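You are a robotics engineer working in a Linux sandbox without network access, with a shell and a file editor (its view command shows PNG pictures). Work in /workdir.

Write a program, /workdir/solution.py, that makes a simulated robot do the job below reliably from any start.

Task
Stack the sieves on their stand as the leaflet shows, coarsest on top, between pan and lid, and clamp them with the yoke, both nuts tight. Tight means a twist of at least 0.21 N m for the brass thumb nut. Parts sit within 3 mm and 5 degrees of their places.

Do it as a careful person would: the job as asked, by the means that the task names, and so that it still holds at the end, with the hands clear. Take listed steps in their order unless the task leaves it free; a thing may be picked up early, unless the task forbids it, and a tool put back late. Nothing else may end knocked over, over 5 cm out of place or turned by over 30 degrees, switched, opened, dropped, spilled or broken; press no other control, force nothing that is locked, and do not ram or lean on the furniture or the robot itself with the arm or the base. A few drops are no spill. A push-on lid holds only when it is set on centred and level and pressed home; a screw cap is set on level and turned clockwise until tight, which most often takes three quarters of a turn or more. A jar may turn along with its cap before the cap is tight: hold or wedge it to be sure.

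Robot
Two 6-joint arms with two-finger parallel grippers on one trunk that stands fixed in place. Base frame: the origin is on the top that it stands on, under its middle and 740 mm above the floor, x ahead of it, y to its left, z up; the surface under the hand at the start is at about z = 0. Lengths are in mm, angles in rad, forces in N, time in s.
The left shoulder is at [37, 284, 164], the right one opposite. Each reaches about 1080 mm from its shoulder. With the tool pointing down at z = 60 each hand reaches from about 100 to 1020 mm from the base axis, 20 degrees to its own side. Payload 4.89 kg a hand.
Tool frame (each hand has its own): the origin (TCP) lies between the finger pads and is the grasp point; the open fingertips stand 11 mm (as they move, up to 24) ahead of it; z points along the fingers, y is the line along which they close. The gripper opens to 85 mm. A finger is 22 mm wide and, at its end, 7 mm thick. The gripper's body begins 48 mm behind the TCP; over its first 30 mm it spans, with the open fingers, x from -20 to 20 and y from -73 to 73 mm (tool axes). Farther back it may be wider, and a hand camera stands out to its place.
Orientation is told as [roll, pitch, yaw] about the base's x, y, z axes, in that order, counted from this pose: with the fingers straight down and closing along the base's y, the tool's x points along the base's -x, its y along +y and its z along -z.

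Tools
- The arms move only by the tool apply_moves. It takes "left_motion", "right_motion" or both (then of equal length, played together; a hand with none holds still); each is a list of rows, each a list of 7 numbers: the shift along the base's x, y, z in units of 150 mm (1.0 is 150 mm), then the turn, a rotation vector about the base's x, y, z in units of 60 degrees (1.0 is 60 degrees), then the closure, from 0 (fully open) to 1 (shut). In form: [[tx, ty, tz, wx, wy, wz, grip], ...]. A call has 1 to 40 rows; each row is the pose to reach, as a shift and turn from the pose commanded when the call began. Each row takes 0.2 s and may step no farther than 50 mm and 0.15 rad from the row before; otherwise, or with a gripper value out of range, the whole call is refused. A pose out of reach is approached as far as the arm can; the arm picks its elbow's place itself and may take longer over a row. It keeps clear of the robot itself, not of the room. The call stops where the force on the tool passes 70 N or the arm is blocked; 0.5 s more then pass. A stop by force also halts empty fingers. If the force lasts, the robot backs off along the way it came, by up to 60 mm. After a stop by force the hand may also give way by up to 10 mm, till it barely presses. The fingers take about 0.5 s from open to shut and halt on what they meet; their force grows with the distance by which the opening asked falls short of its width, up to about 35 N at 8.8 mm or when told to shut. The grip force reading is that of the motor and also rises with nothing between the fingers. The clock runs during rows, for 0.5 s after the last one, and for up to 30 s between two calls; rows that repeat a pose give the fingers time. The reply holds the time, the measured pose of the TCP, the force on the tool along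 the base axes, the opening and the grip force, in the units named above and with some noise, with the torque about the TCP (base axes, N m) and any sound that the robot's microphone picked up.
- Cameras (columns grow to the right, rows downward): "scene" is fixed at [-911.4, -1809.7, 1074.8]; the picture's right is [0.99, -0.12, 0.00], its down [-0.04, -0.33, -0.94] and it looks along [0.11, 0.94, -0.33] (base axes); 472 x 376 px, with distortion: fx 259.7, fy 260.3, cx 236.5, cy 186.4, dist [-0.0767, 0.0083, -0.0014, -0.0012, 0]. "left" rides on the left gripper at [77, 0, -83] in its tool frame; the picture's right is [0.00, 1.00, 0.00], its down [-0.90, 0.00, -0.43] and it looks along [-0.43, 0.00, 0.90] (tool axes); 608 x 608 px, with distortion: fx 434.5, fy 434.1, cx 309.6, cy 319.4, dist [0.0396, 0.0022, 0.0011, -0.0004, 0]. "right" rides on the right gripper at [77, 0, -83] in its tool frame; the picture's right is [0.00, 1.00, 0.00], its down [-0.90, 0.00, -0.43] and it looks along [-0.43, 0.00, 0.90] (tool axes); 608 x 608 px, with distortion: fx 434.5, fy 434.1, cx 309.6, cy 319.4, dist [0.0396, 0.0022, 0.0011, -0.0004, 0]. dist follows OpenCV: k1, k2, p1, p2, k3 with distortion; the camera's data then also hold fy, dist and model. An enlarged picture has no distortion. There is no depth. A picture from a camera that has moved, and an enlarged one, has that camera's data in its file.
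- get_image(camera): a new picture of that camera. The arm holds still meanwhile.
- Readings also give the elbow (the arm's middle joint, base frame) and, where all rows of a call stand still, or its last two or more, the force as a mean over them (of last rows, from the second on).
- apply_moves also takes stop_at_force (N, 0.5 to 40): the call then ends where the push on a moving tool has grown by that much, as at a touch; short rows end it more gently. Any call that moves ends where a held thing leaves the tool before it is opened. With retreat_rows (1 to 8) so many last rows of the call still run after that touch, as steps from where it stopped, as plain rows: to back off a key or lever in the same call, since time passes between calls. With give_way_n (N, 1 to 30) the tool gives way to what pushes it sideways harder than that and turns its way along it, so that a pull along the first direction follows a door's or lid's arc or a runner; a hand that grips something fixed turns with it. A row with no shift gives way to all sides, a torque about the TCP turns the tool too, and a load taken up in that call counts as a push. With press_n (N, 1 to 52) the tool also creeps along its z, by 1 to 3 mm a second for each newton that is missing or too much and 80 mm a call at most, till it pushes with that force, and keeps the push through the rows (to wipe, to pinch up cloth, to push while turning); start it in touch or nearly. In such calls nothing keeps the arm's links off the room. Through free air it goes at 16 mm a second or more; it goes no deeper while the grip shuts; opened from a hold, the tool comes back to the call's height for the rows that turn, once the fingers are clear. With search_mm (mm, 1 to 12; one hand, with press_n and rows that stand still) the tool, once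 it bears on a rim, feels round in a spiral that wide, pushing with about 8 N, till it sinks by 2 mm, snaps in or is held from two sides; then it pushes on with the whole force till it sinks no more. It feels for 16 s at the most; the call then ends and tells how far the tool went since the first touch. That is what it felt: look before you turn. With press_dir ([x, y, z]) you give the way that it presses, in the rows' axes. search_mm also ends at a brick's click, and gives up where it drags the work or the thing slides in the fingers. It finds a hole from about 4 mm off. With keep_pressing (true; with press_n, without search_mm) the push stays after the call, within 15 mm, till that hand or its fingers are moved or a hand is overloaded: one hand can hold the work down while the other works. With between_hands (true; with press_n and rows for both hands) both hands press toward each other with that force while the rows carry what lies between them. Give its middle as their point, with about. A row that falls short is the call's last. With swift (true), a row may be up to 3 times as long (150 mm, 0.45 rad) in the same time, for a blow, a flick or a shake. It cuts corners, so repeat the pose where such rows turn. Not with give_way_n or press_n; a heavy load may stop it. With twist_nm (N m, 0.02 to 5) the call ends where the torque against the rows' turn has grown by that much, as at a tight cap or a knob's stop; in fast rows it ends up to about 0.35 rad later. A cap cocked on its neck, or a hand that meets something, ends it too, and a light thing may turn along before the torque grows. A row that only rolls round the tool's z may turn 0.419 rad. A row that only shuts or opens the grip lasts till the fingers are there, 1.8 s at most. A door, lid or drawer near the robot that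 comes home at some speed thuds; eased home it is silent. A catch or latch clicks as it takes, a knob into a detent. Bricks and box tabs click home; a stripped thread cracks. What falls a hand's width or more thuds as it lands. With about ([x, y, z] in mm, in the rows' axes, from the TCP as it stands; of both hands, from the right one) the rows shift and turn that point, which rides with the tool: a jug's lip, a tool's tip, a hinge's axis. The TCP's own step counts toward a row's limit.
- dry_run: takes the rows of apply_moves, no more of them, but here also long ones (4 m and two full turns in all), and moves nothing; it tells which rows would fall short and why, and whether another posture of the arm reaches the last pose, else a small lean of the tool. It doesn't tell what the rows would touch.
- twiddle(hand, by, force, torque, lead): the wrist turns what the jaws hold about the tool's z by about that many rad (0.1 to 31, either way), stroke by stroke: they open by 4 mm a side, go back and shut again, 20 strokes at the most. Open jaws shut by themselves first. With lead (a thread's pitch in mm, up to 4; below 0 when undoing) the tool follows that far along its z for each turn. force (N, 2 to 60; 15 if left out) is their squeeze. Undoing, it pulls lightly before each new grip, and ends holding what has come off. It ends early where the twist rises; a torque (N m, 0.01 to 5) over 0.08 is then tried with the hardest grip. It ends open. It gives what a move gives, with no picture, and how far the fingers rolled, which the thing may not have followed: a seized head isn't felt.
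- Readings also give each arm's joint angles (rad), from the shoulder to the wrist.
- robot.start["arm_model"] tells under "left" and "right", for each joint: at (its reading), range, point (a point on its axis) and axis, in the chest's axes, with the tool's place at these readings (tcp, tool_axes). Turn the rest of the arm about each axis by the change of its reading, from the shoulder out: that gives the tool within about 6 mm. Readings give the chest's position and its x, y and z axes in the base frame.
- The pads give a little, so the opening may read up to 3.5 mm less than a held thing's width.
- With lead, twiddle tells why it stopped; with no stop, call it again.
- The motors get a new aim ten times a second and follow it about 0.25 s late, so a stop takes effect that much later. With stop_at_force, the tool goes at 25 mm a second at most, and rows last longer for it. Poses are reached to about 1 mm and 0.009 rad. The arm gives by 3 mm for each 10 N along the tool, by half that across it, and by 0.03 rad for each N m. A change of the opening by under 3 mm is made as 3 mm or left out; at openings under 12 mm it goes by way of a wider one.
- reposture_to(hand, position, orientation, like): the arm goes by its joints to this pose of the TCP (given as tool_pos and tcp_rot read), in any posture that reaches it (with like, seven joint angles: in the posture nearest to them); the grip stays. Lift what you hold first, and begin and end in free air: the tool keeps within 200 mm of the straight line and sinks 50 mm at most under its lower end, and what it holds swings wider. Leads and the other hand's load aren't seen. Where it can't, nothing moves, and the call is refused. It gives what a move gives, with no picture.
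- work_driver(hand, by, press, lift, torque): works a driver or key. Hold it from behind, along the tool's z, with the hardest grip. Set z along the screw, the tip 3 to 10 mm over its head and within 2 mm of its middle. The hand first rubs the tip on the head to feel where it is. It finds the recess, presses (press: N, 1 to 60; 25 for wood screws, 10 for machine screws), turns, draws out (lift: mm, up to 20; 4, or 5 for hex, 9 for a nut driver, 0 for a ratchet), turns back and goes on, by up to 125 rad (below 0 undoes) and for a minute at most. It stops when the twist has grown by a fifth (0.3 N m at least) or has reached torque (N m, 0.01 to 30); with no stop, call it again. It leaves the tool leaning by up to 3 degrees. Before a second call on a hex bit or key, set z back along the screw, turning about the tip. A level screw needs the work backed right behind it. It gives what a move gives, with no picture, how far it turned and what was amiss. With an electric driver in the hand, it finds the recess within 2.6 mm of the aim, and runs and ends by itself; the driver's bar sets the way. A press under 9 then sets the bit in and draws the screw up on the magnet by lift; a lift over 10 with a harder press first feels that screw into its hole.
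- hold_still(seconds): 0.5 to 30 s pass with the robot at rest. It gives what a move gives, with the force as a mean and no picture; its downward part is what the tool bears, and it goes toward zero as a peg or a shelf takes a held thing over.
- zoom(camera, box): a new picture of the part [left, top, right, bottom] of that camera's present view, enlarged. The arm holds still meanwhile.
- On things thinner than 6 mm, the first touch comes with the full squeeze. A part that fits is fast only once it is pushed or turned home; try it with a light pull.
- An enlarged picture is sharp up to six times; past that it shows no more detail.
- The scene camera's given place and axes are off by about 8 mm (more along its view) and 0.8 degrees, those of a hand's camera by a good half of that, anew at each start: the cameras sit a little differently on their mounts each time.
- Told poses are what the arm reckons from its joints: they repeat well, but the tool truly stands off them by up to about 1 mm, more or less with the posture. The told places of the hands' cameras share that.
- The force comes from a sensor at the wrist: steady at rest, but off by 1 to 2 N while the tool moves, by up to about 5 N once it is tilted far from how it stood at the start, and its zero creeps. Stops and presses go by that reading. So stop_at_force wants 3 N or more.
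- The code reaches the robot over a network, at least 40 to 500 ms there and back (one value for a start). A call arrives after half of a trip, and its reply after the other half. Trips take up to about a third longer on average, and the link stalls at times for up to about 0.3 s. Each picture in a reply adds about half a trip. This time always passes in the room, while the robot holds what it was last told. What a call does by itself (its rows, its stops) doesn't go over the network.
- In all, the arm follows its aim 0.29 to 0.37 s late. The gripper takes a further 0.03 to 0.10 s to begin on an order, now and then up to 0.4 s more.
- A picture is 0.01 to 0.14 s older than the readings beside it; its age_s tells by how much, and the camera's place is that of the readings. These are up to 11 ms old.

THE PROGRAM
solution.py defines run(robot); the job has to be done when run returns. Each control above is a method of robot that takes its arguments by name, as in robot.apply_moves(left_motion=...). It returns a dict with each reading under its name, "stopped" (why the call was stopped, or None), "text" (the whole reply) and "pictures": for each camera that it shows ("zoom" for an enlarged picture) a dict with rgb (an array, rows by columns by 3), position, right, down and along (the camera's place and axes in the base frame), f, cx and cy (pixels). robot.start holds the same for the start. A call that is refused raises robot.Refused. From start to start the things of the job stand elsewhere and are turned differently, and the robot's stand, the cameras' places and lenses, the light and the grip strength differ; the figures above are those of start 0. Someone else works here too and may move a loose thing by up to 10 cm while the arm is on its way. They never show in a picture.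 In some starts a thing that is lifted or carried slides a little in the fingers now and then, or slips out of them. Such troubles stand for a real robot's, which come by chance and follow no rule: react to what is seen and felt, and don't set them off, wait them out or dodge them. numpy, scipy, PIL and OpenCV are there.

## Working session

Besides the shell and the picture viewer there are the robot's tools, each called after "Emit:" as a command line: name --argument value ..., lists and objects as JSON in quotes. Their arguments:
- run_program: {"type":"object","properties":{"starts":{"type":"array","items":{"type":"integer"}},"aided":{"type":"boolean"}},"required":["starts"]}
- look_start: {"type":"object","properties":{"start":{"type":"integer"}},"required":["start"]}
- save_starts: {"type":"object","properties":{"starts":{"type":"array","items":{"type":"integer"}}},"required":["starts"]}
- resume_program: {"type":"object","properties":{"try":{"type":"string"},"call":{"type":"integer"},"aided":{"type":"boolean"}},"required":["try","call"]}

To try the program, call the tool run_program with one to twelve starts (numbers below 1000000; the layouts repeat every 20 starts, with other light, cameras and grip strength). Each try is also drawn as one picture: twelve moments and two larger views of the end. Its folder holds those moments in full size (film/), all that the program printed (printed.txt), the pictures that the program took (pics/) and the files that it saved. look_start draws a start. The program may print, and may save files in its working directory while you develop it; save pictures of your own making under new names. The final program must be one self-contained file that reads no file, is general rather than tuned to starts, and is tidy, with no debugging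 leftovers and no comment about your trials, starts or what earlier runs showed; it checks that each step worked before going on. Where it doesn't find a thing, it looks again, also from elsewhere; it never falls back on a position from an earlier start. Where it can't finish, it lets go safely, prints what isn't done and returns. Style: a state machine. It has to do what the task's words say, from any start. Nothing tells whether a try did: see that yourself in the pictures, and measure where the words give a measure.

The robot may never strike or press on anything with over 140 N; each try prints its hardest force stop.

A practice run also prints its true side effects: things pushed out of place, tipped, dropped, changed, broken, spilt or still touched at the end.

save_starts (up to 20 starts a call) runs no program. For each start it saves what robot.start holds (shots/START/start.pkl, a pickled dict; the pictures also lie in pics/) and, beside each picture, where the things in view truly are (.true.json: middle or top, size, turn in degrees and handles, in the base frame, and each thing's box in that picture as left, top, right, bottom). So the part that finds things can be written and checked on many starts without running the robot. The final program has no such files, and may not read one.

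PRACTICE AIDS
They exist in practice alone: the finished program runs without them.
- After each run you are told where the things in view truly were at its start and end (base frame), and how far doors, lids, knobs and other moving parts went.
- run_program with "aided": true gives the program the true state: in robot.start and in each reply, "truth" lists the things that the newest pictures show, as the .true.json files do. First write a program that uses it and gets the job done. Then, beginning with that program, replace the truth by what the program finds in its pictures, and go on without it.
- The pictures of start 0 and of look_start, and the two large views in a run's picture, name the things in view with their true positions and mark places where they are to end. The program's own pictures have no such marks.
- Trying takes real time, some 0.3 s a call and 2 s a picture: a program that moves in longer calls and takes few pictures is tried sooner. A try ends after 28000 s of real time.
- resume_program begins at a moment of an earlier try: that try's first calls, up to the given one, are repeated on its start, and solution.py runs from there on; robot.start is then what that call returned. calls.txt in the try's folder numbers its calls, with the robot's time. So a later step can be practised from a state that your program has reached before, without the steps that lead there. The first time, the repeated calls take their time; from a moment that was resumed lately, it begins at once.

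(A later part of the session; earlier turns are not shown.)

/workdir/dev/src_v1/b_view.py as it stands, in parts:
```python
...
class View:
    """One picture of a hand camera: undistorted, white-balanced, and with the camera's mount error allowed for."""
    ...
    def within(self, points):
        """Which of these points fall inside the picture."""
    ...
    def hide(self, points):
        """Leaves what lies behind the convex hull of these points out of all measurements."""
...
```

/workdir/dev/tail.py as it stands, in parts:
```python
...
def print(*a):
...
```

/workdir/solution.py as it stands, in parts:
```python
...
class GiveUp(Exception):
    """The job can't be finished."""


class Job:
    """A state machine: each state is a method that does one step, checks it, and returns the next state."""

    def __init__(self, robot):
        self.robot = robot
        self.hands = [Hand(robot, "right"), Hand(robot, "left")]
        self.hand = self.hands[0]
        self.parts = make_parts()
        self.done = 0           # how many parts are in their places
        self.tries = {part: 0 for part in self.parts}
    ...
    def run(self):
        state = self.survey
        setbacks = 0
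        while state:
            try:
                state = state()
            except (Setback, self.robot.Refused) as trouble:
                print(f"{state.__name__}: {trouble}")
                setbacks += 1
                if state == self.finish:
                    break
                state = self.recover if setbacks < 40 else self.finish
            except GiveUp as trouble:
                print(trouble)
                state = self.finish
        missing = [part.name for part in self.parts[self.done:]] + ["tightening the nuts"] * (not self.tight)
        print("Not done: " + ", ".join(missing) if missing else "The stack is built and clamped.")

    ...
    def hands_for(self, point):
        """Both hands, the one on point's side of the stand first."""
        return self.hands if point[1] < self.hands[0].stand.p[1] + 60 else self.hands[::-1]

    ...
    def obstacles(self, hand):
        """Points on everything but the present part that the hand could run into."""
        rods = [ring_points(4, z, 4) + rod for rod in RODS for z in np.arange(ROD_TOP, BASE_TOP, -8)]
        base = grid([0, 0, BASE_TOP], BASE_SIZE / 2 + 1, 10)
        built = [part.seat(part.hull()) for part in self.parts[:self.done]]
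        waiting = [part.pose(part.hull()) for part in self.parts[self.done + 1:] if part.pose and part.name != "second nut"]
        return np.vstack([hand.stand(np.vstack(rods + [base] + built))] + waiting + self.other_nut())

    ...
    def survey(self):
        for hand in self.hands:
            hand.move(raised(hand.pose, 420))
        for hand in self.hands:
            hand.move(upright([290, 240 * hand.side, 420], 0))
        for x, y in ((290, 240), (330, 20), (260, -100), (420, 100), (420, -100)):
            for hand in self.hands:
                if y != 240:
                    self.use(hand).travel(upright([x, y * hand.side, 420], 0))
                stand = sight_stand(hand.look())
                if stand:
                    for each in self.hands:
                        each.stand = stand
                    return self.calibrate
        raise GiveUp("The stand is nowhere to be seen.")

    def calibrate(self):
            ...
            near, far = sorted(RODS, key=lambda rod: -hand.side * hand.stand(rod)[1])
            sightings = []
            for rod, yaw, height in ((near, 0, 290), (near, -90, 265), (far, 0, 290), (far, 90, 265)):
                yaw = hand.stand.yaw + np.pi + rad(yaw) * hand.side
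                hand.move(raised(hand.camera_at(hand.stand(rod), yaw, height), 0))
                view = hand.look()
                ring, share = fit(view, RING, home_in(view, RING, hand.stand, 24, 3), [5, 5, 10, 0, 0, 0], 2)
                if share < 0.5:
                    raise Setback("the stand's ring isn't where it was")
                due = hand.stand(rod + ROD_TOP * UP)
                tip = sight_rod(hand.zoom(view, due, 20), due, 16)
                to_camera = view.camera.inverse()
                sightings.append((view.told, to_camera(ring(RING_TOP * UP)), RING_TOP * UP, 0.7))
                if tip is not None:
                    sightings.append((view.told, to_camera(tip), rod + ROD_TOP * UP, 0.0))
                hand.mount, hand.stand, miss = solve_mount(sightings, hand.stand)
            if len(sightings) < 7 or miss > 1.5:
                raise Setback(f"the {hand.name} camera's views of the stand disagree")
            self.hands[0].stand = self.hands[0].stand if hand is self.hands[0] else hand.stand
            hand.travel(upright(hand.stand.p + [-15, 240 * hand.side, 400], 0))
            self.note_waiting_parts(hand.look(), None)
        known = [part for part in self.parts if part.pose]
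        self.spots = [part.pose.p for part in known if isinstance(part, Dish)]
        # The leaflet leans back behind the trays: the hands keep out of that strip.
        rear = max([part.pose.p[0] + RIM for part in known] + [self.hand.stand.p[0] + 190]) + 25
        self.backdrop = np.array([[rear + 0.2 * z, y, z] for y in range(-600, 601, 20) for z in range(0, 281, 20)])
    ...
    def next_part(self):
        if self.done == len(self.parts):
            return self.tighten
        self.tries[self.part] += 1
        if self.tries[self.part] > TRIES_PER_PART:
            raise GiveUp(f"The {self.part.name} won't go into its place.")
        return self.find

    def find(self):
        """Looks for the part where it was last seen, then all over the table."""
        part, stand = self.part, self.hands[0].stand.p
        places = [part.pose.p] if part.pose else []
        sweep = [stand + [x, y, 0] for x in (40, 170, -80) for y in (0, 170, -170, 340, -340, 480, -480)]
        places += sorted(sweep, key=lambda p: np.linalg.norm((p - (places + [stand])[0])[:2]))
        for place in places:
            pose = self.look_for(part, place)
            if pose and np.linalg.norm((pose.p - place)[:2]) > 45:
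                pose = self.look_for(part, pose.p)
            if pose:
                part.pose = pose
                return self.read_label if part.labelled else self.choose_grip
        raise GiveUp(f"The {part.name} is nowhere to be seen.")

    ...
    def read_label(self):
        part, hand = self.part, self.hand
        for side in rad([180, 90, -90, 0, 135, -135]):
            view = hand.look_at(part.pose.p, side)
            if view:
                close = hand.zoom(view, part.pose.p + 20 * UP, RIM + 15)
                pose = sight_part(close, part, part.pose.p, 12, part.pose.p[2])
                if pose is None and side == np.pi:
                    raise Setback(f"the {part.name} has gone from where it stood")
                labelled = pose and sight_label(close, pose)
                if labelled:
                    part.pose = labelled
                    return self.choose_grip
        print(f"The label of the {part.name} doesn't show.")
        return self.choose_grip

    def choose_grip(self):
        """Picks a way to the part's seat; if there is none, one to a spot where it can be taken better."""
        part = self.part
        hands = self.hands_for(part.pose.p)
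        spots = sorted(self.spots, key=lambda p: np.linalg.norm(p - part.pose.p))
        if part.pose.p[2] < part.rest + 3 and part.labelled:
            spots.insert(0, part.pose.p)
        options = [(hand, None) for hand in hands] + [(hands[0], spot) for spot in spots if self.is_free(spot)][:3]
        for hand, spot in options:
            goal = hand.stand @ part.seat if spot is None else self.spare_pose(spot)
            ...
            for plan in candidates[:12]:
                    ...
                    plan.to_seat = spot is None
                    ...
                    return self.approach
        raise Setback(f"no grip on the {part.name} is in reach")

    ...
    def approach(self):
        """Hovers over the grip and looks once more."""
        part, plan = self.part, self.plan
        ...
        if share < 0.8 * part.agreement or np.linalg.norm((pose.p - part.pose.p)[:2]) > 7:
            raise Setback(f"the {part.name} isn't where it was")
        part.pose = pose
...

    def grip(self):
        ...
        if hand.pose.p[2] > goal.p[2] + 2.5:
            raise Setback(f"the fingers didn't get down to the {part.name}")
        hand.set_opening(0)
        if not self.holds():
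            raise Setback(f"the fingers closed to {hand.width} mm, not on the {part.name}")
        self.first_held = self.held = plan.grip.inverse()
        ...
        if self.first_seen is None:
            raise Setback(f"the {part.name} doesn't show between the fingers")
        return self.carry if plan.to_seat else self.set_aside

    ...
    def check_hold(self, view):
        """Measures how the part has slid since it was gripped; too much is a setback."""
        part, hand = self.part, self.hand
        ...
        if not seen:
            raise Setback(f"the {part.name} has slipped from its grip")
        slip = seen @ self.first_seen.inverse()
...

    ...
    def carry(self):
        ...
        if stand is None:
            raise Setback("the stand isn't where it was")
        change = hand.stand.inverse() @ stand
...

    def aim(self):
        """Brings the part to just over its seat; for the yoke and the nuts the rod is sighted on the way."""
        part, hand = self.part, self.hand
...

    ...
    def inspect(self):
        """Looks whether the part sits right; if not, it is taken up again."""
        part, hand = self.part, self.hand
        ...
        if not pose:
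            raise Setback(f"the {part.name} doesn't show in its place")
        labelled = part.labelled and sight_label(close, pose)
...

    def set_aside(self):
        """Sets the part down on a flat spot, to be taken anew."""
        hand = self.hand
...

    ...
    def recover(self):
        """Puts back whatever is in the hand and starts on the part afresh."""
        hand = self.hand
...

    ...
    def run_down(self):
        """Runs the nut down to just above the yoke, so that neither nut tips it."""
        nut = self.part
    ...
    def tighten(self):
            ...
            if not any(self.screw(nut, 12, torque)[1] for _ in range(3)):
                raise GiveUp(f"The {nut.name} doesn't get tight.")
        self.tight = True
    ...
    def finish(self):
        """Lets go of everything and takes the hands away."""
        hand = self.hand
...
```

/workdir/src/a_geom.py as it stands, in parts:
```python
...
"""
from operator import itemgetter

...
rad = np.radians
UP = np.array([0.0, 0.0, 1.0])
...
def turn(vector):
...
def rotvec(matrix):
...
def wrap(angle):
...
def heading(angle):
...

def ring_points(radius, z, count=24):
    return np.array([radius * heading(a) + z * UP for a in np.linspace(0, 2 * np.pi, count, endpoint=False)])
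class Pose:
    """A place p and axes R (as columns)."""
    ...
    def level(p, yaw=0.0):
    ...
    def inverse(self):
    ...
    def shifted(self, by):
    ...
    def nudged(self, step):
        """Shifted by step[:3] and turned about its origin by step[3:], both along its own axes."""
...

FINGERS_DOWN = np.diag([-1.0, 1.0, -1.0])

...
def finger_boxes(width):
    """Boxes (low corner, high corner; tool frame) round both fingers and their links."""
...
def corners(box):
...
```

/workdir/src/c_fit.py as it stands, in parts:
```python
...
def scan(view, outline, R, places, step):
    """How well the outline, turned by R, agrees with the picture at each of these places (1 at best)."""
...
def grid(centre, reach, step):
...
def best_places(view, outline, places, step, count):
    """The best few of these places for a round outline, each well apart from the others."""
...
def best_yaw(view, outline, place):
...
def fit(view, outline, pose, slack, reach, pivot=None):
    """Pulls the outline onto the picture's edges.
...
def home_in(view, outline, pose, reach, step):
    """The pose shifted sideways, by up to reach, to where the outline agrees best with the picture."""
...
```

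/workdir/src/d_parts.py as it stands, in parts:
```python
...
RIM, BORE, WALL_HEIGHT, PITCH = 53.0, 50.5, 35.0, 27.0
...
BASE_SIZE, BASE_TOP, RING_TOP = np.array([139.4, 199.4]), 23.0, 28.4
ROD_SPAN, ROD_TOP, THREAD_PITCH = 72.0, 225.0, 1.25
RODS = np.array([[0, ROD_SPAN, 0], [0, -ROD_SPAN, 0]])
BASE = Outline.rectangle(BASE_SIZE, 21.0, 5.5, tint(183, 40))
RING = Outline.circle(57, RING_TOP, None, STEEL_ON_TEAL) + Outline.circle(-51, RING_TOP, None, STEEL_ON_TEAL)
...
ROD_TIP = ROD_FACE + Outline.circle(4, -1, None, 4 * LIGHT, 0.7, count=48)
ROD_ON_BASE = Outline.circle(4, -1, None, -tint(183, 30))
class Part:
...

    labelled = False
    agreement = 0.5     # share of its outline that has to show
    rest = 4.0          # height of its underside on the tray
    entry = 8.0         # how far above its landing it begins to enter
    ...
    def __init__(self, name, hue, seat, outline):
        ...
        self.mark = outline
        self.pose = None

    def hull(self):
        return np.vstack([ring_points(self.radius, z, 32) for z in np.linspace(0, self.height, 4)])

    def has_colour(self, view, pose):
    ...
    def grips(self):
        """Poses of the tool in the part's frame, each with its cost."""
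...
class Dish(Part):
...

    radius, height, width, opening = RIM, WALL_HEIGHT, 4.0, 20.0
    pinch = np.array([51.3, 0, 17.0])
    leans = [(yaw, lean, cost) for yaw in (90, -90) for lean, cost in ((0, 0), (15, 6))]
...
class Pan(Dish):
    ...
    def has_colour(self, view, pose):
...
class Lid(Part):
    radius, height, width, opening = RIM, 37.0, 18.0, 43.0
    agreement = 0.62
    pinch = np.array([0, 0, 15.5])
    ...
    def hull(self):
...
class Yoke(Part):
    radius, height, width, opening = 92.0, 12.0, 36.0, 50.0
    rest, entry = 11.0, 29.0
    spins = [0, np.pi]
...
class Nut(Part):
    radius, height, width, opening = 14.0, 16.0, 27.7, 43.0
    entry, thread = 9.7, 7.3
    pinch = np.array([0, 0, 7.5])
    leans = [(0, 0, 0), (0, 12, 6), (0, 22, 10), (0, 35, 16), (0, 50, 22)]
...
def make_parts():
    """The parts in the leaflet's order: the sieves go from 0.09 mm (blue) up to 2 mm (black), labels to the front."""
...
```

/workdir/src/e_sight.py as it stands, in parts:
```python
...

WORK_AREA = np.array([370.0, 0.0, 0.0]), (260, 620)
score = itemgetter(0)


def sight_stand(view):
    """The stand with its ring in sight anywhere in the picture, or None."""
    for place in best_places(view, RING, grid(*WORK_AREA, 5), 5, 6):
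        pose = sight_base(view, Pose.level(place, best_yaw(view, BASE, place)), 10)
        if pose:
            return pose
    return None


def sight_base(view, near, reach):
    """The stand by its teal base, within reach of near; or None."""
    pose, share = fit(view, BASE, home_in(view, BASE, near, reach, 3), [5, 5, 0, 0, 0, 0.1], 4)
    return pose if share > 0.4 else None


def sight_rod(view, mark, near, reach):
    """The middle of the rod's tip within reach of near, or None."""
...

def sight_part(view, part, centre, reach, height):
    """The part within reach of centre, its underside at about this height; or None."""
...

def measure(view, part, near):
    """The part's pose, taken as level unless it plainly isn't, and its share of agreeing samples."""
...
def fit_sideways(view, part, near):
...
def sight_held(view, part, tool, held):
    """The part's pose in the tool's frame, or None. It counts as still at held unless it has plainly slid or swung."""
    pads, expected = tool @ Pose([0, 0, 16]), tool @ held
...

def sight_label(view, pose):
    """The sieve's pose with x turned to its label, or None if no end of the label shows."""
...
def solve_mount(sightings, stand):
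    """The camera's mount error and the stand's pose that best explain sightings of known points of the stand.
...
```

```bash
cd /workdir && export OMP_NUM_THREADS=1; python3 - <<'EOF'
import json,glob,numpy as np
for s in range(20):
    T={}
    for f in glob.glob(f'shots/{s}/pics/*.true.json'):
        d=json.load(open(f))
        for t in (d if isinstance(d,list) else d.get('things',[])): T[t['name']]=t
    st=T['sieve stand']; c=np.array(st['centre'])
    def rel(n):
        t=T.get(n); return t and ((np.array(t['centre'])-c)[:2].astype(int).tolist(),int(t['yaw']))
    print(s,c[:2],st['yaw'],'leaf',rel('sieve stack leaflet'),T.get('sieve stack leaflet',{}).get('size'),'trays',rel('sieve tray'),rel('sieve clamp tray'),'yoke',rel('clamp yoke'))
EOF
```

```text
0 [305. -40.] -90.0 leaf ([342, -41], -91) [420.0, 193.0, 265.0] trays ([60, 275], -90) ([60, -275], -90) yoke ([-71, -275], -90)
1 [318. -55.] -87.0 leaf ([338, -8], -92) [420.0, 193.0, 265.0] trays ([47, 290], -90) ([44, -270], -86) yoke ([-87, -278], -86)
2 [305.  10.] -90.0 leaf ([351, -35], -89) [420.0, 193.0, 265.0] trays ([60, 275], -90) ([60, -275], -90) yoke ([-71, -275], -90)
3 [318. -55.] -89.0 leaf ([346, 81], -89) [420.0, 193.0, 265.0] trays ([47, 290], -90) ([47, -260], -90) yoke ([-84, -260], -90)
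4 [307. -53.] -91.0 leaf ([344, -38], -93) [420.0, 193.0, 265.0] trays ([58, 288], -90) ([58, -262], -90) yoke ([-73, -262], -90)
5 [305. -90.] -90.0 leaf ([350, 116], -87) [420.0, 193.0, 265.0] trays ([65, 276], -90) ([65, -281], -89) yoke None
6 [319. -25.] -92.0 leaf ([326, -19], -89) [420.0, 193.0, 265.0] trays ([46, 260], -90) ([44, -290], -93) yoke ([-87, -285], -93)
7 [309.  13.] -92.0 leaf ([350, -40], -92) [420.0, 193.0, 265.0] trays ([56, 272], -90) ([58, -271], -88) yoke ([-73, -276], -88)
8 [305.  60.] -90.0 leaf ([349, -21], -88) [420.0, 193.0, 265.0] trays ([60, 275], -90) ([57, -273], -92) yoke None
9 [316. -46.] -90.0 leaf ([334, 24], -87) [420.0, 193.0, 265.0] trays ([52, 284], -90) ([49, -256], -90) yoke ([-82, -256], -90)
10 [317. -34.] -92.0 leaf ([330, 29], -88) [420.0, 193.0, 265.0] trays ([48, 269], -90) ([46, -270], -91) yoke ([-85, -269], -91)
11 [319. -32.] -94.0 leaf ([332, 44], -92) [420.0, 193.0, 265.0] trays ([50, 280], -90) ([46, -283], -90) yoke None
12 [313. -30.] -93.0 leaf ([345, -57], -91) [420.0, 193.0, 265.0] trays ([52, 265], -90) ([57, -273], -90) yoke ([-74, -272], -90)
13 [255.  10.] -90.0 leaf ([351, 38], -92) [420.0, 193.0, 265.0] trays None ([60, -275], -90) yoke ([-71, -275], -90)
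14 [314. -34.] -85.0 leaf ([332, -6], -88) [420.0, 193.0, 265.0] trays ([51, 269], -90) ([46, -294], -89) yoke None
15 [315. -51.] -94.0 leaf ([336, 6], -86) [420.0, 193.0, 265.0] trays ([50, 286], -90) ([50, -264], -90) yoke ([-81, -264], -90)Traceback (most recent call last):
  File "<stdin>", line 7, in <module>
KeyError: 'sieve stand'
```

```bash
cd /workdir && python3 - <<'EOF'
s=open('src/e_sight.py').read()
s=s.replace('''WORK_AREA = np.array([370.0, 0.0, 0.0]), (260, 620)
''','''WORK_AREA = np.array([370.0, 0.0, 0.0]), (260, 620)     # middle and reach of the table in front of the robot
''')
a=s.index("def sight_stand"); b=s.index("def sight_rod")
s=s[:a]+'''def sight_stand(view):
    """The stand with its ring in sight anywhere in the picture, or None."""
    for place in best_places(view, RING, grid(*WORK_AREA, 5), 5, 6):
        pose = sight_base(view, Pose.level(place, best_yaw(view, BASE, place)), 10)
        if pose:
            return pose
    return None


def sight_base(view, near, reach):
    """The stand by its teal base, within reach of near; or None."""
    pose, share = fit(view, BASE, home_in(view, BASE, near, reach, 3) if reach else near, [5, 5, 0, 0, 0, 0.1], 4)
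    return pose if share > 0.4 else None


'''+s[b:]
a=s.index("def sight_part"); b=s.index("def measure")
s=s[:a]+'''def likely_poses(view, part, places):
    """Rough poses, at these places, of things with the part's shape and colour."""
    for place in best_places(view, part.mark, places, part.grain, 8):
        pose = Pose.level(place, best_yaw(view, part.outline, place) if isinstance(part, Yoke) else 0.0)
        pose = home_in(view, part.outline, pose, 3 * part.grain, 2.5)
        if part.has_colour(view, pose):
            yield pose


def sight_part(view, part, near, reach):
    """The part within reach of the point near, or None."""
    found = [(0, None)]
    for rough in likely_poses(view, part, grid(near, reach, part.grain)):
        pose, share = measure(view, part, rough)
        if share > part.agreement and part.has_colour(view, pose):
            found.append((share, pose))
    return max(found, key=score)[1]


'''+s[b:]
s=s.replace('''def sight_label(''','''def sight_nut_height(view, nut, seat):
    """How far the nut on its rod stands above seat, or None."""
    heights = np.arange(-3, 18, 0.7)
    rough = heights[scan(view, nut.outline, np.eye(3), seat + heights[:, None] * UP, 1.2).argmax()]
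    pose, share = fit(view, nut.outline, Pose(seat + rough * UP), [0.05, 1, 2, 0, 0, 0], 1.5,
                      Pose.level(seat + rough * UP, np.arctan2(*(view.camera.p - seat)[1::-1])))
    return pose.p[2] - seat[2] if share > 0.35 else None


def sight_label(''')
open('src/e_sight.py','w').write(s)

s=open('src/d_parts.py').read()
s=s.replace('''    rest = 4.0 ''','''    grain = 4.0         # step of the search for it
    rest = 4.0 ''')
s=s.replace('''    entry, thread = 9.7, 7.3
''','''    grain, entry, thread = 2.5, 9.7, 7.3
''')
open('src/d_parts.py','w').write(s)
EOF
cat > src/f_hand.py <<'EOF'


# ---------------------------------------------------------------- a hand

SAFE_HEIGHT = 295.0     # with the TCP this high, the hand and its load pass over the rods
WIDE_OPEN = 85.0
WRIST_RANGE = rad(163)
BODY_BOXES = np.array([((-20, -75, -78), (20, 75, -48)),            # gripper body
                       ((40, -24, -142), (102, 24, -58)),           # camera
                       ((-62, -35, -142), (0, 35, -70)),            # block opposite the camera
                       ((-48, -48, -300), (48, 48, -78))], float)   # wrist


class Setback(Exception):
    """A step didn't work as meant."""


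def upright(p, yaw):
    """The tool's pose at p with the fingers straight down."""
    return Pose(p, turn(yaw * UP) @ FINGERS_DOWN)


def yaw_and_lean(tool):
    attitude = Pose(R=tool.R @ FINGERS_DOWN)
    return attitude.yaw, rotvec(turn(-attitude.yaw * UP) @ attitude.R)


def raised(pose, height):
    return Pose([pose.p[0], pose.p[1], max(pose.p[2], height)], pose.R)


def clearance(tool, width, points):
    """The least gap between the hand and these points."""
    local = tool.inverse()(points[apart(points, tool.p) < 260])[:, None]
    boxes = np.vstack([finger_boxes(width), BODY_BOXES])
    gaps = np.maximum(np.maximum(boxes[:, 0] - local, local - boxes[:, 1]), 0)
    return np.sqrt(np.min((gaps ** 2).sum(-1), initial=1e4))


class Hand:
    """One arm with its gripper and camera."""

    def __init__(self, robot, name):
        self.robot, self.name = robot, name
        self.base = np.array(robot.start["arm_model"][name]["point"][0], float) * [1, 1, 0]
        self.side = np.sign(self.base[1])
        self.opening = WIDE_OPEN
        self.mount = np.zeros(6)    # how the camera sits off its told place
        self.calibrated = False
        self.stand = None           # the stand's pose as this arm reckons it
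        self.pose = self.width = self.stopped = None
        self.note(robot.start)
        first = self.view(robot.start["pictures"][name])
        self.eye = self.pose.inverse() @ first.told
        self.lens, self.picture_size = first.lens, len(first.image)

    def note(self, reply):
        turned = Rotation.from_euler("xyz", reply[self.name + "_tcp_rot"]).as_matrix()
        self.pose = Pose(reply[self.name + "_tool_pos"], turned @ FINGERS_DOWN)
        self.width = reply[self.name + "_width"]
        self.stopped = reply.get("stopped")
        return reply

    # ---- moving

    def bearing(self, tool):
        """The direction from the arm's base to the wrist, and their distance."""
        x, y, _ = tool([0, 0, -242]) - self.base
        return np.arctan2(y, x), np.hypot(x, y)

    def wrist_turn(self, tool):
        return wrap(yaw_and_lean(tool)[0] - self.bearing(tool)[0])

    def rows(self, goals, step, turn_step):
        """Rows of apply_moves, less the grip, that lead through these poses without winding the wrist past its ends."""
        def unfold(tool):
            return np.r_[tool.p, self.bearing(tool)[0] + self.wrist_turn(tool), yaw_and_lean(tool)[1]]

        rows, here, last = [], unfold(self.pose), np.zeros(3)
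        for there in map(unfold, goals):
            way = there - here
            angle = abs(way[3]) + np.linalg.norm(way[4:])
            count = int(max(np.linalg.norm(way[:3]) / step, angle / turn_step)) + 1
            for at in here + way * np.arange(1, count + 1)[:, None] / count:
                vector = rotvec(turn(at[3] * UP) @ turn(at[4:]) @ FINGERS_DOWN @ self.pose.R.T)
                long_way = vector * (1 - 2 * np.pi / max(np.linalg.norm(vector), 1e-6))
                last = min((vector, long_way), key=lambda v: np.linalg.norm(v - last))
                rows.append(np.r_[(at[:3] - self.pose.p) / 150, last / rad(60)])
            here = there
        return rows

    def motion(self, rows):
        return {self.name + "_motion": [[*map(float, row), 1 - self.opening / WIDE_OPEN] for row in rows]}

    def can_reach(self, *goals):
        return "every row is in reach" in self.robot.dry_run(**self.motion(self.rows(goals, 400, 1.2)))["text"]

    def play(self, rows, **options):
        self.note(self.robot.apply_moves(**self.motion(rows), **options))

    def move(self, goal, step=40):
        """Goes to goal through free air."""
        for _ in range(3):
            rows = self.rows([goal], step, 0.14)
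            self.play(rows[:40])
            if self.stopped:
                raise Setback(f"the move was {self.stopped}")
            if len(rows) <= 40:
                break
        if np.linalg.norm(self.pose.p - goal.p) > 8:
            raise Setback(f"the {self.name} hand fell short")

    def rise(self, step=40):
        if self.pose.p[2] < SAFE_HEIGHT - 10:
            self.move(raised(self.pose, SAFE_HEIGHT), step)

    def travel(self, goal, step=40):
        """Goes up, across and down to goal."""
        self.rise(step)
        self.move(raised(goal, SAFE_HEIGHT), step)
        if goal.p[2] < SAFE_HEIGHT:
            self.move(goal, step)

    def settle(self, goal, tolerance):
        """Moves to goal, and corrects till it is there to within tolerance sideways."""
        for _ in range(6):
            self.move(goal, 20)
            if max(apart(self.pose.p, goal.p), 45 * angle_between(self.pose, goal)) < tolerance:
                break

    def lower(self, to, force, step=3.0):
        """Goes straight down to this height, or till it touches; tells whether it did."""
        depth = self.pose.p[2] - to
        count = int(np.clip(depth / step + 1, 1, 40))
        self.play([[0, 0, -depth * i / count / 150, 0, 0, 0] for i in range(1, count + 1)], stop_at_force=force)
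        return bool(self.stopped)

    def feel_in(self):
        """Presses down and feels round till what the hand holds slips onto its rod."""
        self.play([np.zeros(6)], press_n=8, press_dir=[0, 0, -1], search_mm=4)

    def set_opening(self, opening):
        self.opening = opening
        self.play([np.zeros(6)])

    def screw(self, by, torque):
        """Turns the nut between the fingers on; tells how far they rolled and whether the torque was reached."""
        reply = self.note(self.robot.twiddle(hand=self.name, by=float(by), force=20, torque=torque, lead=THREAD_PITCH))
        return abs(float(reply["fingers rolled"])), "rose to the torque" in (self.stopped or "")

    def park(self):
        goal = upright(self.base + [340, 60 * self.side, 380], 0)
        if np.linalg.norm(self.pose.p - goal.p) > 20:
            self.travel(goal)

    # ---- looking

    def camera(self, tool):
        return tool @ self.eye.nudged(self.mount)

    def view(self, picture):
        return View(picture, self.pose, self.width, self.mount)

    def look(self):
        return self.view(self.robot.get_image(camera=self.name)["pictures"][self.name])

    def zoom(self, point, radius):
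        """An enlarged picture of what lies within radius of point."""
        ray = self.lens @ self.camera(self.pose).inverse()(point)
        half = int(np.clip(1.15 * radius * self.lens[0, 0] / ray[2], 50, self.picture_size / 2 - 1))
        u, v = np.clip(ray[:2] / ray[2], half, self.picture_size - half - 1).astype(int).tolist()
        reply = self.robot.zoom(camera=self.name, box=[u - half, v - half, u + half, v + half])
        return self.view(reply["pictures"]["zoom"])

    def close_up(self, part, place):
        return self.zoom(place + part.height / 2 * UP, part.radius + 18)

    def camera_over(self, point, yaw, height):
        """The upright pose, with the TCP at this height, that puts the camera straight over point."""
        offset = self.camera(upright([0, 0, 0], yaw)).p
        return upright([point[0] - offset[0], point[1] - offset[1], height], yaw)

    def face(self, point, side, distance):
        """Brings the camera over point, that far toward side, or as nearly so as the arm can; tells whether it could."""
        self.opening = WIDE_OPEN
        for near, swing, skew in ((1, 0, 0), (1, 0.4, 0), (1, -0.4, 0), (1, 0, 0.45), (1, 0, -0.45),
                                  (0.5, 0, 0), (0.2, 1.2, 0), (0.2, -1.2, 0)):
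            eye = point + near * distance * heading(side + swing)
            goal = self.camera_over(eye, side + swing + skew + np.pi, SAFE_HEIGHT)
            if abs(self.wrist_turn(goal)) < WRIST_RANGE and self.can_reach(raised(self.pose, SAFE_HEIGHT), goal):
                self.travel(goal)
                return True
        return False


# ---------------------------------------------------------------- choosing a grip

@dataclass
class Plan:
    """How a hand takes a part and where it puts it.

    grip is the tool's pose in the part's frame turned by pick; that frame ends up at its goal turned by place.
    The goal is the part's seat, or else a spare pose on a tray.
    """

    cost: float
    hand: Hand
    grip: Pose
    pick: Pose
    place: Pose
    spare: Pose


def pose_cost(hand, tool, width, obstacles, leaflet):
    """How awkward this pose of the tool is; infinite if the hand doesn't fit there."""
    gap, wrist = clearance(tool, width, obstacles), abs(hand.wrist_turn(tool))
    lowest = min(tool(corners(box))[:, 2].min() for box in BODY_BOXES)
    if gap < 1.5 or wrist > WRIST_RANGE or lowest < 15:
        return np.inf
    cramped = max(0, min(262, 725 - 1.7 * tool([0, 0, -242])[2]) - hand.bearing(tool)[1])
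    return 60 / (min(gap, 25) + 2) + 0.7 * wrist ** 2 + cramped / 2 + max(0, 15 - clearance(tool, width, leaflet))


def plans(hand, part, spare, obstacles, leaflet):
    """The ways for this hand to bring the part to its seat, or to the spare pose if one is given."""
    spins = [Pose.level([0, 0, 0], spin) for spin in part.spins]
    for grip, grip_cost in part.grips():
        picks, places = ([pose_cost(hand, pose @ spin @ grip, part.opening, obstacles, leaflet) for spin in spins]
                         for pose in (part.pose, spare or hand.stand @ part.seat))
        for i, spin in enumerate(spins):
            j = i if part.labelled else int(np.argmin(places))
            tried = sum(max(0, 10 - 12 * angle_between(part.pose @ spin @ grip, old)) for old in part.grips_tried)
            if grip_cost + picks[i] + places[j] < 55:
                yield Plan(grip_cost + picks[i] + places[j] + tried, hand, grip, spin, spins[j], spare)
EOF
cat > src/g_job.py <<'EOF'


# ---------------------------------------------------------------- the job

HOVER = 38.0            # height of the last look over the grip
TIGHT = 0.30            # N m asked of each nut, with a margin over the 0.21 that counts as tight
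LEAFLET_FOOT = 215.0    # the leaflet leans back from about this far behind the stand
TRIES_PER_PART = 10
MOST_SETBACKS = 50
SEAT_TRIALS = [(0, 0), (1.5, 0), (-1.5, 0), (0, 1.5), (0, -1.5), (2, 2), (-2, 2), (-2, -2), (2, -2)]


class GiveUp(Exception):
    """The job can't be finished."""


class Job:
    """A state machine: each state is a method that does one step, checks it, and returns the next state."""

    def __init__(self, robot):
        self.robot = robot
        self.hands = [Hand(robot, "right"), Hand(robot, "left")]
        self.hand = self.hands[0]       # the hand at work
        self.parts = make_parts()
        self.done = 0                   # how many parts are in their places
        self.tight = False
        self.spots = []                 # flat places where parts have stood
        self.plan = None
        self.source = None              # where the part was taken from
        self.held = None                # the part's pose in the tool's frame, as last seen
        self.gripped = None             # the same when it was gripped
        self.drift = np.zeros(3)        # how far the top of the stack is off the stand's axis
        self.trim = np.zeros(3)         # correction of the aim for the present part

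    def run(self):
        state, setbacks = self.survey, 0
        while state:
            try:
                state = state()
            except (Setback, self.robot.Refused) as trouble:
                print(f"{state.__name__}: {trouble}")
                setbacks += 1
                if state == self.finish:
                    break
                state = self.recover if setbacks < MOST_SETBACKS else self.finish
            except GiveUp as trouble:
                print(trouble)
                state = self.finish
        missing = [part.name for part in self.waiting] + ["tightening the nuts"] * (not self.tight)
        print("Not done: " + ", ".join(missing) if missing else "The stack is built and clamped.")

    # ---- what is known

    @property
    def part(self):
        return self.parts[self.done]

    @property
    def placed(self):
        return self.parts[:self.done]

    @property
    def waiting(self):
        return self.parts[self.done:]

    @property
    def neighbours(self):
        """The waiting parts other than the present one whose places are known."""
        return [part for part in self.waiting[1:] if part.pose]

    def use(self, hand):
        for other in self.hands:
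            if other is not hand:
                other.park()
        self.hand = hand
        return hand

    def hands_for(self, point):
        """Both hands, the one on point's side of the stand first."""
        return self.hands if point[1] < self.hand.stand.p[1] + 60 else self.hands[::-1]

    def stack_top(self):
        """The height of the highest flat face on the stand."""
        return max([BASE_TOP] + [part.seat.p[2] + part.top for part in self.placed if not isinstance(part, Nut)])

    def obstacles(self, hand):
        """Points on everything but the present part that the hand could run into."""
        rods = [ring_points(4, z, 4) + rod for rod in RODS for z in np.arange(ROD_TOP, BASE_TOP, -8)]
        base = grid([0, 0, BASE_TOP], BASE_SIZE / 2 + 1, 10)
        built = [part.seat(part.hull()) for part in self.placed]
        return np.vstack([hand.stand(np.vstack(rods + [base] + built))]
                         + [part.pose(part.hull()) for part in self.neighbours])

    def leaflet(self):
        """Points that fence off the leaflet."""
        wall = [[LEAFLET_FOOT + 0.2 * z, y, z] for y in range(-400, 401, 20) for z in range(0, 281, 20)]
        return self.hand.stand.p + wall

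    def hide_stack(self, view):
        for part in self.placed:
            view.hide((self.hand.stand @ part.seat)(part.hull()))

    def spot(self, view, part, centre, reach):
        """The part within reach of centre and at about its height, made sure of in an enlarged picture; or None."""
        places = grid(centre, reach, part.grain)
        places = places[places[:, 0] < self.hand.stand.p[0] + LEAFLET_FOOT + 10]
        for rough in sorted(likely_poses(view, part, places), key=lambda pose: apart(pose.p, centre))[:4]:
            pose = sight_part(self.hand.close_up(part, rough.p), part, rough.p, 16)
            if pose:
                return pose
        return None

    # ---- getting to know the place

    def survey(self):
        """Looks for the stand, with either hand and from several places."""
        for hand in self.hands:
            hand.move(raised(hand.pose, 420))
        for x, y in ((290, 240), (330, 20), (260, -100), (420, 100), (420, -100)):
            for hand in self.hands[::-1]:
                self.use(hand).travel(upright([x, y * hand.side, 420], 0))
                stand = sight_stand(hand.look())
                if stand:
                    for each in self.hands:
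                        each.stand, each.mount, each.calibrated = stand, np.zeros(6), False
                    return self.calibrate
        raise GiveUp("The stand is nowhere to be seen.")

    def calibrate(self):
        """Finds how a camera sits on its hand: it looks straight down both rods, turned differently each time."""
        hand = self.use(next(hand for hand in self.hands[::-1] if not hand.calibrated))
        near, far = sorted(RODS + ROD_TOP * UP, key=lambda tip: -hand.side * hand.stand(tip)[1])
        sightings = []
        for tip, yaw, height in ((near, 0, 290), (near, -90, 265), (far, 0, 290), (far, 90, 265)):
            hand.travel(hand.camera_over(hand.stand(tip), hand.stand.yaw + np.pi + rad(yaw) * hand.side, height))
            view = hand.look()
            ring, share = fit(view, RING, home_in(view, RING, hand.stand, 30, 3), [5, 5, 10, 0, 0, 0], 2)
            if share < 0.5:
                raise Setback("the stand's ring isn't where it was")
            sightings.append((view.told, view.camera.inverse()(ring(RING_TOP * UP)), RING_TOP * UP, 0.7))
            hand.mount, hand.stand, miss = solve_mount(sightings, hand.stand)
            view = hand.zoom(hand.stand(tip), 20)
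            seen = sight_rod(view, ROD_ON_BASE, hand.stand(tip), 16)
            if seen is not None:
                sightings.append((view.told, view.camera.inverse()(seen), tip, 0.0))
                hand.mount, hand.stand, miss = solve_mount(sightings, hand.stand)
        if len(sightings) < 7 or miss > 1.5:
            raise Setback(f"the {hand.name} camera's views of the stand disagree")
        hand.calibrated = True
        return self.take_stock

    def take_stock(self):
        """Notes the parts that lie on this hand's side."""
        hand = self.hand
        hand.travel(upright(hand.stand.p + [-15, 240 * hand.side, 400], 0))
        view = hand.look()
        for part in self.waiting:
            part.pose = part.pose or self.spot(view, part, hand.stand.p + [40, 300 * hand.side, part.rest], (200, 260))
            if part.pose and isinstance(part, Nut):
                view.hide(part.pose(part.hull()))
        self.spots = [part.pose.p for part in self.parts if part.pose and isinstance(part, Dish)]
        return self.next_part if all(hand.calibrated for hand in self.hands) else self.calibrate

    # ---- one part after the other

    def next_part(self):
        if not self.waiting:
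            return self.tighten
        self.part.tries += 1
        if self.part.tries > TRIES_PER_PART:
            raise GiveUp(f"The {self.part.name} won't go into its place.")
        return self.run_down if self.part.on_thread else self.find

    def find(self):
        """Looks for the part where it was last seen, then all over the table."""
        part, stand = self.part, self.hand.stand.p
        last = [part.pose.p] if part.pose else []
        sweep = [stand + [x, y, 0] for x in (20, 160, -110) for y in (0, 170, -170, 340, -340, 500, -500)]
        for place in last + sorted(sweep, key=lambda p: apart(p, (last + [stand])[0])):
            pose = self.look_for(part, place)
            if pose and apart(pose.p, place) > 45:
                pose = self.look_for(part, pose.p) or pose
            if pose:
                part.pose = pose
                return self.recheck
        raise GiveUp(f"The {part.name} is nowhere to be seen.")

    def look_for(self, part, place):
        """Looks down at place for the part, on the table, on other parts and on the stand."""
        hand = self.use(self.hands_for(place)[0])
        if not hand.face(place, np.pi, 140 if part.labelled else 80):
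            return None
        view = hand.look()
        for nut in self.placed:
            if nut.on_thread:
                view.hide(nut.pose(nut.hull()))
        below = place * [1, 1, 0]
        for centre, reach in ((below + max(place[2], part.rest) * UP, 40), (below + part.rest * UP, 220),
                              (below + 25 * UP, 220), (hand.stand.p + (self.stack_top() - 4) * UP, 100)):
            pose = self.spot(view, part, centre, reach)
            if pose:
                view.hide(pose(part.hull()))
                self.note_neighbours(view, pose)
                return pose
        return None

    def note_neighbours(self, view, pose):
        """Follows the parts near pose, in case they were moved."""
        for part in self.neighbours:
            if apart(part.pose.p, pose.p) < 250 and view.within(part.pose.p):
                seen, share = fit_sideways(view, part, part.pose)
                if share < 0.6 * part.agreement or apart(seen.p, part.pose.p) > 4:
                    mistaken = isinstance(part, Nut) and apart(part.pose.p, pose.p) < 20
                    part.pose = self.spot(view, part, part.pose.p, 110) or (None if mistaken else part.pose)

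    def recheck(self):
        """After a setback, makes sure that the top of the stack still sits right."""
        clear = apart(self.part.pose.p, self.hand.stand.p) > 125
        if self.part.tries > 1 and clear and self.placed and not self.placed[-1].on_thread:
            flaw = self.flaw(self.placed[-1], 1.0)
            if flaw:
                self.done -= 1
                raise Setback(flaw)
        return self.read_label if self.part.labelled else self.choose_grip

    def read_label(self):
        """Goes round the sieve till its label shows."""
        part = self.part
        hand = self.use(self.hands_for(part.pose.p)[0])
        for side in rad([180, 90, -90, 0, 135, -135]):
            if hand.face(part.pose.p, side, 140):
                view = hand.close_up(part, part.pose.p)
                pose = sight_part(view, part, part.pose.p, 12)
                if pose is None and side == np.pi:
                    raise Setback(f"the {part.name} has gone from where it stood")
                turned = pose and sight_label(view, pose)
                if turned:
                    part.pose = turned
                    return self.choose_grip
        print(f"The label of the {part.name} doesn't show.")
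        return self.choose_grip

    def choose_grip(self):
        """Picks a way to the part's seat; if there is none, one to a spot where it can be taken better."""
        part = self.part
        hands = self.hands_for(part.pose.p)
        spots = [part.pose.p] * bool(part.labelled and part.pose.p[2] < part.rest + 3)
        spots += sorted(self.spots, key=lambda p: apart(p, part.pose.p))
        spares = [Pose.level(spot, self.hand.stand.yaw + part.seat.yaw) for spot in spots if self.is_free(spot)]
        for hand, spare in [(hand, None) for hand in hands] + [(hands[0], spare) for spare in spares[:3]]:
            for plan in sorted(plans(hand, part, spare, self.obstacles(hand), self.leaflet()), key=lambda p: p.cost)[:15]:
                pick = part.pose @ plan.pick @ plan.grip
                place = (spare or hand.stand @ part.seat) @ plan.place @ plan.grip
                over_pick, over_place = raised(pick, SAFE_HEIGHT), raised(place, SAFE_HEIGHT)
                if hand.can_reach(over_pick, pick.shifted(-2 * UP), over_pick, over_place, place):
                    self.plan = plan
                    part.grips_tried.append(pick)
                    return self.approach
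        raise Setback(f"no grip on the {part.name} is in reach")

    def is_free(self, spot):
        room = min(self.part.radius, RIM) + 8
        return all(apart(part.pose(part.hull()), spot).min() > room for part in self.neighbours)

    def approach(self):
        """Hovers over the grip and looks once more."""
        part, plan = self.part, self.plan
        hand = self.use(plan.hand)
        hand.opening = part.opening
        hand.travel((part.pose @ plan.pick @ plan.grip).shifted(HOVER * UP))
        view = hand.look()
        pose, share = measure(view, part, home_in(view, part.outline, part.pose, 8, 2))
        if share < 0.8 * part.agreement or apart(pose.p, part.pose.p) > 7:
            raise Setback(f"the {part.name} isn't where it was")
        part.pose = pose
        self.source = pose @ plan.pick
        return self.grip

    def grip(self):
        part, hand = self.part, self.hand
        goal = self.source @ self.plan.grip
        hand.settle(goal.shifted((HOVER - 8) * UP), 0.7)
        hand.lower(goal.p[2], 8, step=5)
        if hand.pose.p[2] > goal.p[2] + 3.5:
            raise Setback(f"the fingers didn't get down to the {part.name}")
        hand.set_opening(0)
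        if not self.holds():
            raise Setback(f"the fingers closed to {hand.width} mm, not on the {part.name}")
        pose, share = fit_sideways(hand.look(), part, self.source)
        if share < 0.5 * part.agreement:
            raise Setback(f"the {part.name} doesn't show between the fingers")
        self.gripped = self.held = hand.pose.inverse() @ pose
        return self.set_aside if self.plan.spare else self.carry

    def holds(self):
        return self.hand.opening == 0 and abs(self.hand.width - self.part.width) < 2.5

    def check_hold(self, view):
        """Measures how the part has slid since it was gripped; too much is a setback."""
        seen = self.holds() and sight_held(view, self.part, self.hand.pose, self.gripped)
        if not seen:
            raise Setback(f"the {self.part.name} has slipped from its grip")
        self.held = seen
        if angle_between(seen, self.gripped) > rad(12) or np.linalg.norm(seen.p - self.gripped.p) > 9:
            raise Setback(f"the {self.part.name} has slid too far in the fingers")

    def landing(self, above=0.0):
        """The tool's pose with the part set into its place, or that far above it."""
        seat = self.hand.stand @ self.part.seat @ self.plan.place
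        return seat.shifted(self.trim + (self.part.thread + above) * UP) @ self.held.inverse()

    def carry(self):
        """Brings the part over the stand and makes sure that the stand is still there."""
        part, hand = self.part, self.hand
        self.trim = np.zeros(3) if part.on_rods else self.drift / 2
        hand.move(hand.pose.shifted(30 * UP), 10)
        front, side = hand.stand.R.T[:2]
        for shift, reach in ((70 * front * isinstance(part, Yoke), 0), (90 * front, 120), (-70 * front + 60 * side, 120)):
            hand.travel(raised(self.landing(), SAFE_HEIGHT).shifted(shift), 30)
            view = hand.look()
            self.check_hold(view)
            view.hide((hand.pose @ self.held)(part.hull()))
            if not reach:
                self.hide_stack(view)
            stand = sight_base(view, hand.stand, reach)
            if stand and apart(stand.p, hand.stand.p) < 2.5 and angle_between(stand, hand.stand) < rad(1):
                return self.aim
            if stand and reach:
                change = stand @ hand.stand.inverse()
                for each in self.hands:
                    each.stand = change @ each.stand
                break
        raise Setback("the stand isn't where it was")

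    def aim(self):
        """Brings the part to just over its seat; for the yoke and the nuts the rod is sighted on the way."""
        part, hand = self.part, self.hand
        if part.on_rods:
            above = self.landing(part.entry + 12)
            eye = hand.camera(above).p
            tip = min(hand.stand(RODS + ROD_TOP * UP), key=lambda tip: apart(tip, eye if isinstance(part, Yoke) else above.p))
            hand.move(above.shifted(30 * hand.stand.R[:, 0] if isinstance(part, Yoke) else (tip - eye) * [1, 1, 0]), 20)
            seen = sight_rod(hand.zoom(tip, 14), ROD_TIP, tip, 3)
            if seen is not None:
                self.trim = seen - tip
        hand.move(self.landing(part.entry + 10), 20)
        self.check_hold(hand.look())
        return self.seat

    def seat(self):
        """Lowers the part till it bears; if it has caught on an edge, tries a little to each side."""
        part, hand = self.part, self.hand
        bottom = self.landing().p[2]
        for x, y in SEAT_TRIALS[:1] if part.on_rods else SEAT_TRIALS:
            hand.settle(self.landing(part.entry + 2).shifted([x, y, 0]), 0.35 if part.on_rods else 0.5)
            if not hand.lower(bottom - 7, 6 if part.on_rods else 4, step=2):
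                raise Setback(f"nothing bears the {part.name}")
            if part.on_rods and hand.pose.p[2] > bottom + 3.3:
                hand.feel_in()
            if not self.holds():
                raise Setback(f"the {part.name} has slipped from its grip")
            if hand.pose.p[2] < bottom + 3.3:
                self.let_go()
                return self.run_down if isinstance(part, Nut) else self.inspect
        raise Setback(f"the {part.name} doesn't go home")

    def let_go(self):
        self.part.pose = self.hand.pose @ self.held @ self.plan.pick.inverse()
        self.held = None
        self.hand.set_opening(self.part.opening)
        if not self.part.on_rods:
            self.hand.rise()

    def inspect(self):
        """Looks whether the part sits right; if not, it is taken up again."""
        flaw = self.flaw(self.part, 0.75 if self.part.tries < 4 else 1.0)
        if flaw:
            raise Setback(flaw)
        self.done += 1
        return self.next_part

    def flaw(self, part, leeway):
        """What is wrong with the way the part sits, given this share of 3 mm and 5 degrees; None if nothing is."""
        hand = self.hand
        due = hand.stand @ part.seat
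        hand.rise()
        for side in (0, 0.5, -0.5):
            if hand.face(due.p, hand.stand.yaw + side, 130 if part.labelled else 60):
                view = hand.close_up(part, due.p)
                pose = sight_part(view, part, due.p, 12)
                if pose:
                    break
        else:
            return f"the {part.name} doesn't show in its place"
        turned = part.labelled and sight_label(view, pose)
        if part.labelled and not turned and leeway < 1:
            return f"the label of the {part.name} doesn't face the front"
        angle = max(pose.tilt, angle_between(turned, due) if turned else 0)
        self.drift = (pose.p - due.p) * [1, 1, 0]
        if apart(pose.p, due.p) > 3 * leeway or abs(pose.p[2] - due.p[2]) > 3 or angle > rad(5) * leeway:
            return f"the {part.name} sits {np.linalg.norm(pose.p - due.p):.1f} mm and {np.degrees(angle):.0f} degrees off"
        return None

    def set_aside(self):
        """Sets the part down on a flat spot, to be taken anew."""
        self.hand.move(self.hand.pose.shifted(45 * UP), 10)
        self.put_down(self.plan.spare @ self.plan.place)
        return self.next_part

    def put_down(self, pose):
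        hand = self.hand
        goal = pose @ self.held.inverse()
        if apart(goal.p, hand.pose.p) > 5 or angle_between(goal, hand.pose) > 0.1:
            hand.travel(goal.shifted(45 * UP), 30)
        elif hand.pose.p[2] > goal.p[2] + 45:
            hand.move(goal.shifted(45 * UP), 30)
        hand.lower(goal.p[2] - 10, 5)
        self.let_go()

    def empty_hand(self):
        if self.held and self.holds():
            self.put_down(self.source)
        self.held = None
        if self.hand.opening == 0:
            self.hand.set_opening(max(self.part.opening, self.hand.width + 12))
        self.hand.rise()

    def recover(self):
        """Puts back whatever is in the hand and starts on the part afresh."""
        self.empty_hand()
        return self.next_part if all(hand.calibrated for hand in self.hands) else self.survey

    # ---- the nuts

    def over_nut(self, nut):
        """Puts the open fingers round a nut on its rod; returns how high it is over its seat, or None if not seen."""
        hand = self.hand
        goal = Pose(nut.pose.p) @ next(nut.grips())[0]
        goal = upright(goal.p - 2.5 * UP, hand.bearing(goal)[0])
        hand.opening = nut.opening
        if apart(hand.pose.p, goal.p) > 15 or hand.pose.p[2] > goal.p[2] + 30:
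            hand.travel(goal.shifted(25 * UP))
        hand.settle(goal, 0.5)
        return sight_nut_height(hand.look(), nut, np.r_[nut.pose.p[:2], nut.seat.p[2]])

    def run_down(self):
        """Runs the nut down to just above the yoke, so that neither nut tips it."""
        nut, hand = self.part, self.hand
        height = self.over_nut(nut)
        if not nut.on_thread:
            if height is None or height > nut.thread + 4:
                raise Setback(f"the {nut.name} doesn't show on its thread")
            nut.on_thread, height = True, nut.thread
        left = 2 * np.pi * ((height or 0) - 0.7) / THREAD_PITCH
        while left > 0.5:
            rolled, snug = hand.screw(min(left, 16), 0.08)
            left = 0 if snug else left - max(rolled, 1)
        nut.pose.p[2] = nut.seat.p[2]
        height = self.over_nut(nut)
        if height is not None and height > 3:
            nut.pose.p[2] += height
            raise Setback(f"the {nut.name} is still {height:.1f} mm up its rod")
        self.done += 1
        return self.next_part

    def tighten(self):
        """Takes the nuts in turn, first snug, then tight; the last round shows that both hold the torque."""
        first, second = self.parts[-2:]
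        for nut, torque in ((second, 0.1), (first, 0.2), (second, TIGHT), (first, TIGHT), (second, TIGHT)):
            height = self.over_nut(nut)
            if height is not None and height > 4:
                raise GiveUp(f"The {nut.name} doesn't come down on the yoke.")
            if not any(self.hand.screw(12, min(torque, most))[1] for most in (TIGHT, TIGHT, 0.24)):
                raise GiveUp(f"The {nut.name} doesn't get tight.")
        self.tight = True
        return self.finish

    def finish(self):
        """Lets go of everything and takes the hands away."""
        self.empty_hand()
        for hand in self.hands:
            hand.park()
        return None


def run(robot):
    Job(robot).run()
EOF
python3 - <<'EOF'
s=open('src/a_geom.py').read()
s=s.replace("from operator import itemgetter","from dataclasses import dataclass\nfrom operator import itemgetter")
s=s.replace('''def ring_points(''','''def apart(a, b):
    """The distance between points as seen from above."""
    return np.linalg.norm((a - b)[..., :2], axis=-1)


def ring_points(''')
s=s.replace('''FINGERS_DOWN = np''','''def angle_between(a, b):
    """How far one pose is turned from the other."""
    return np.arccos(np.clip((np.trace(a.R.T @ b.R) - 1) / 2, -1, 1))


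FINGERS_DOWN = np''')
open('src/a_geom.py','w').write(s)
s=open('src/d_parts.py').read()
s=s.replace('''    labelled = False
''','''    labelled = False
    on_rods = False     # whether it is slipped over the rods
''')
s=s.replace('''        self.pose = None
''','''        self.pose = None
        self.tries, self.grips_tried = 0, []
        self.on_thread = False
''')
s=s.replace("    radius, height, width, opening = RIM, WALL_HEIGHT, 4.0, 20.0\n","    radius, height, top, width, opening = RIM, WALL_HEIGHT, WALL_HEIGHT, 4.0, 20.0\n")
s=s.replace("    radius, height, width, opening = RIM, 37.0, 18.0, 43.0\n","    radius, height, top, width, opening = RIM, 37.0, 11.0, 18.0, 43.0\n")
s=s.replace("    radius, height, width, opening = 92.0, 12.0, 36.0, 50.0\n","    radius, height, top, width, opening = 92.0, 12.0, 12.0, 36.0, 50.0\n    on_rods = True\n")
s=s.replace("    radius, height, width, opening = 14.0, 16.0, 27.7, 43.0\n","    radius, height, top, width, opening = 14.0, 16.0, 16.0, 27.7, 43.0\n    on_rods = True\n")
open('src/d_parts.py','w').write(s)
s=open('src/g_job.py').read()
s=s.replace("part.top for part in self.placed if not isinstance(part, Nut)])","part.top for part in self.placed if not part.on_thread])")
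open('src/g_job.py','w').write(s)
EOF
```

```text
(no output)
```

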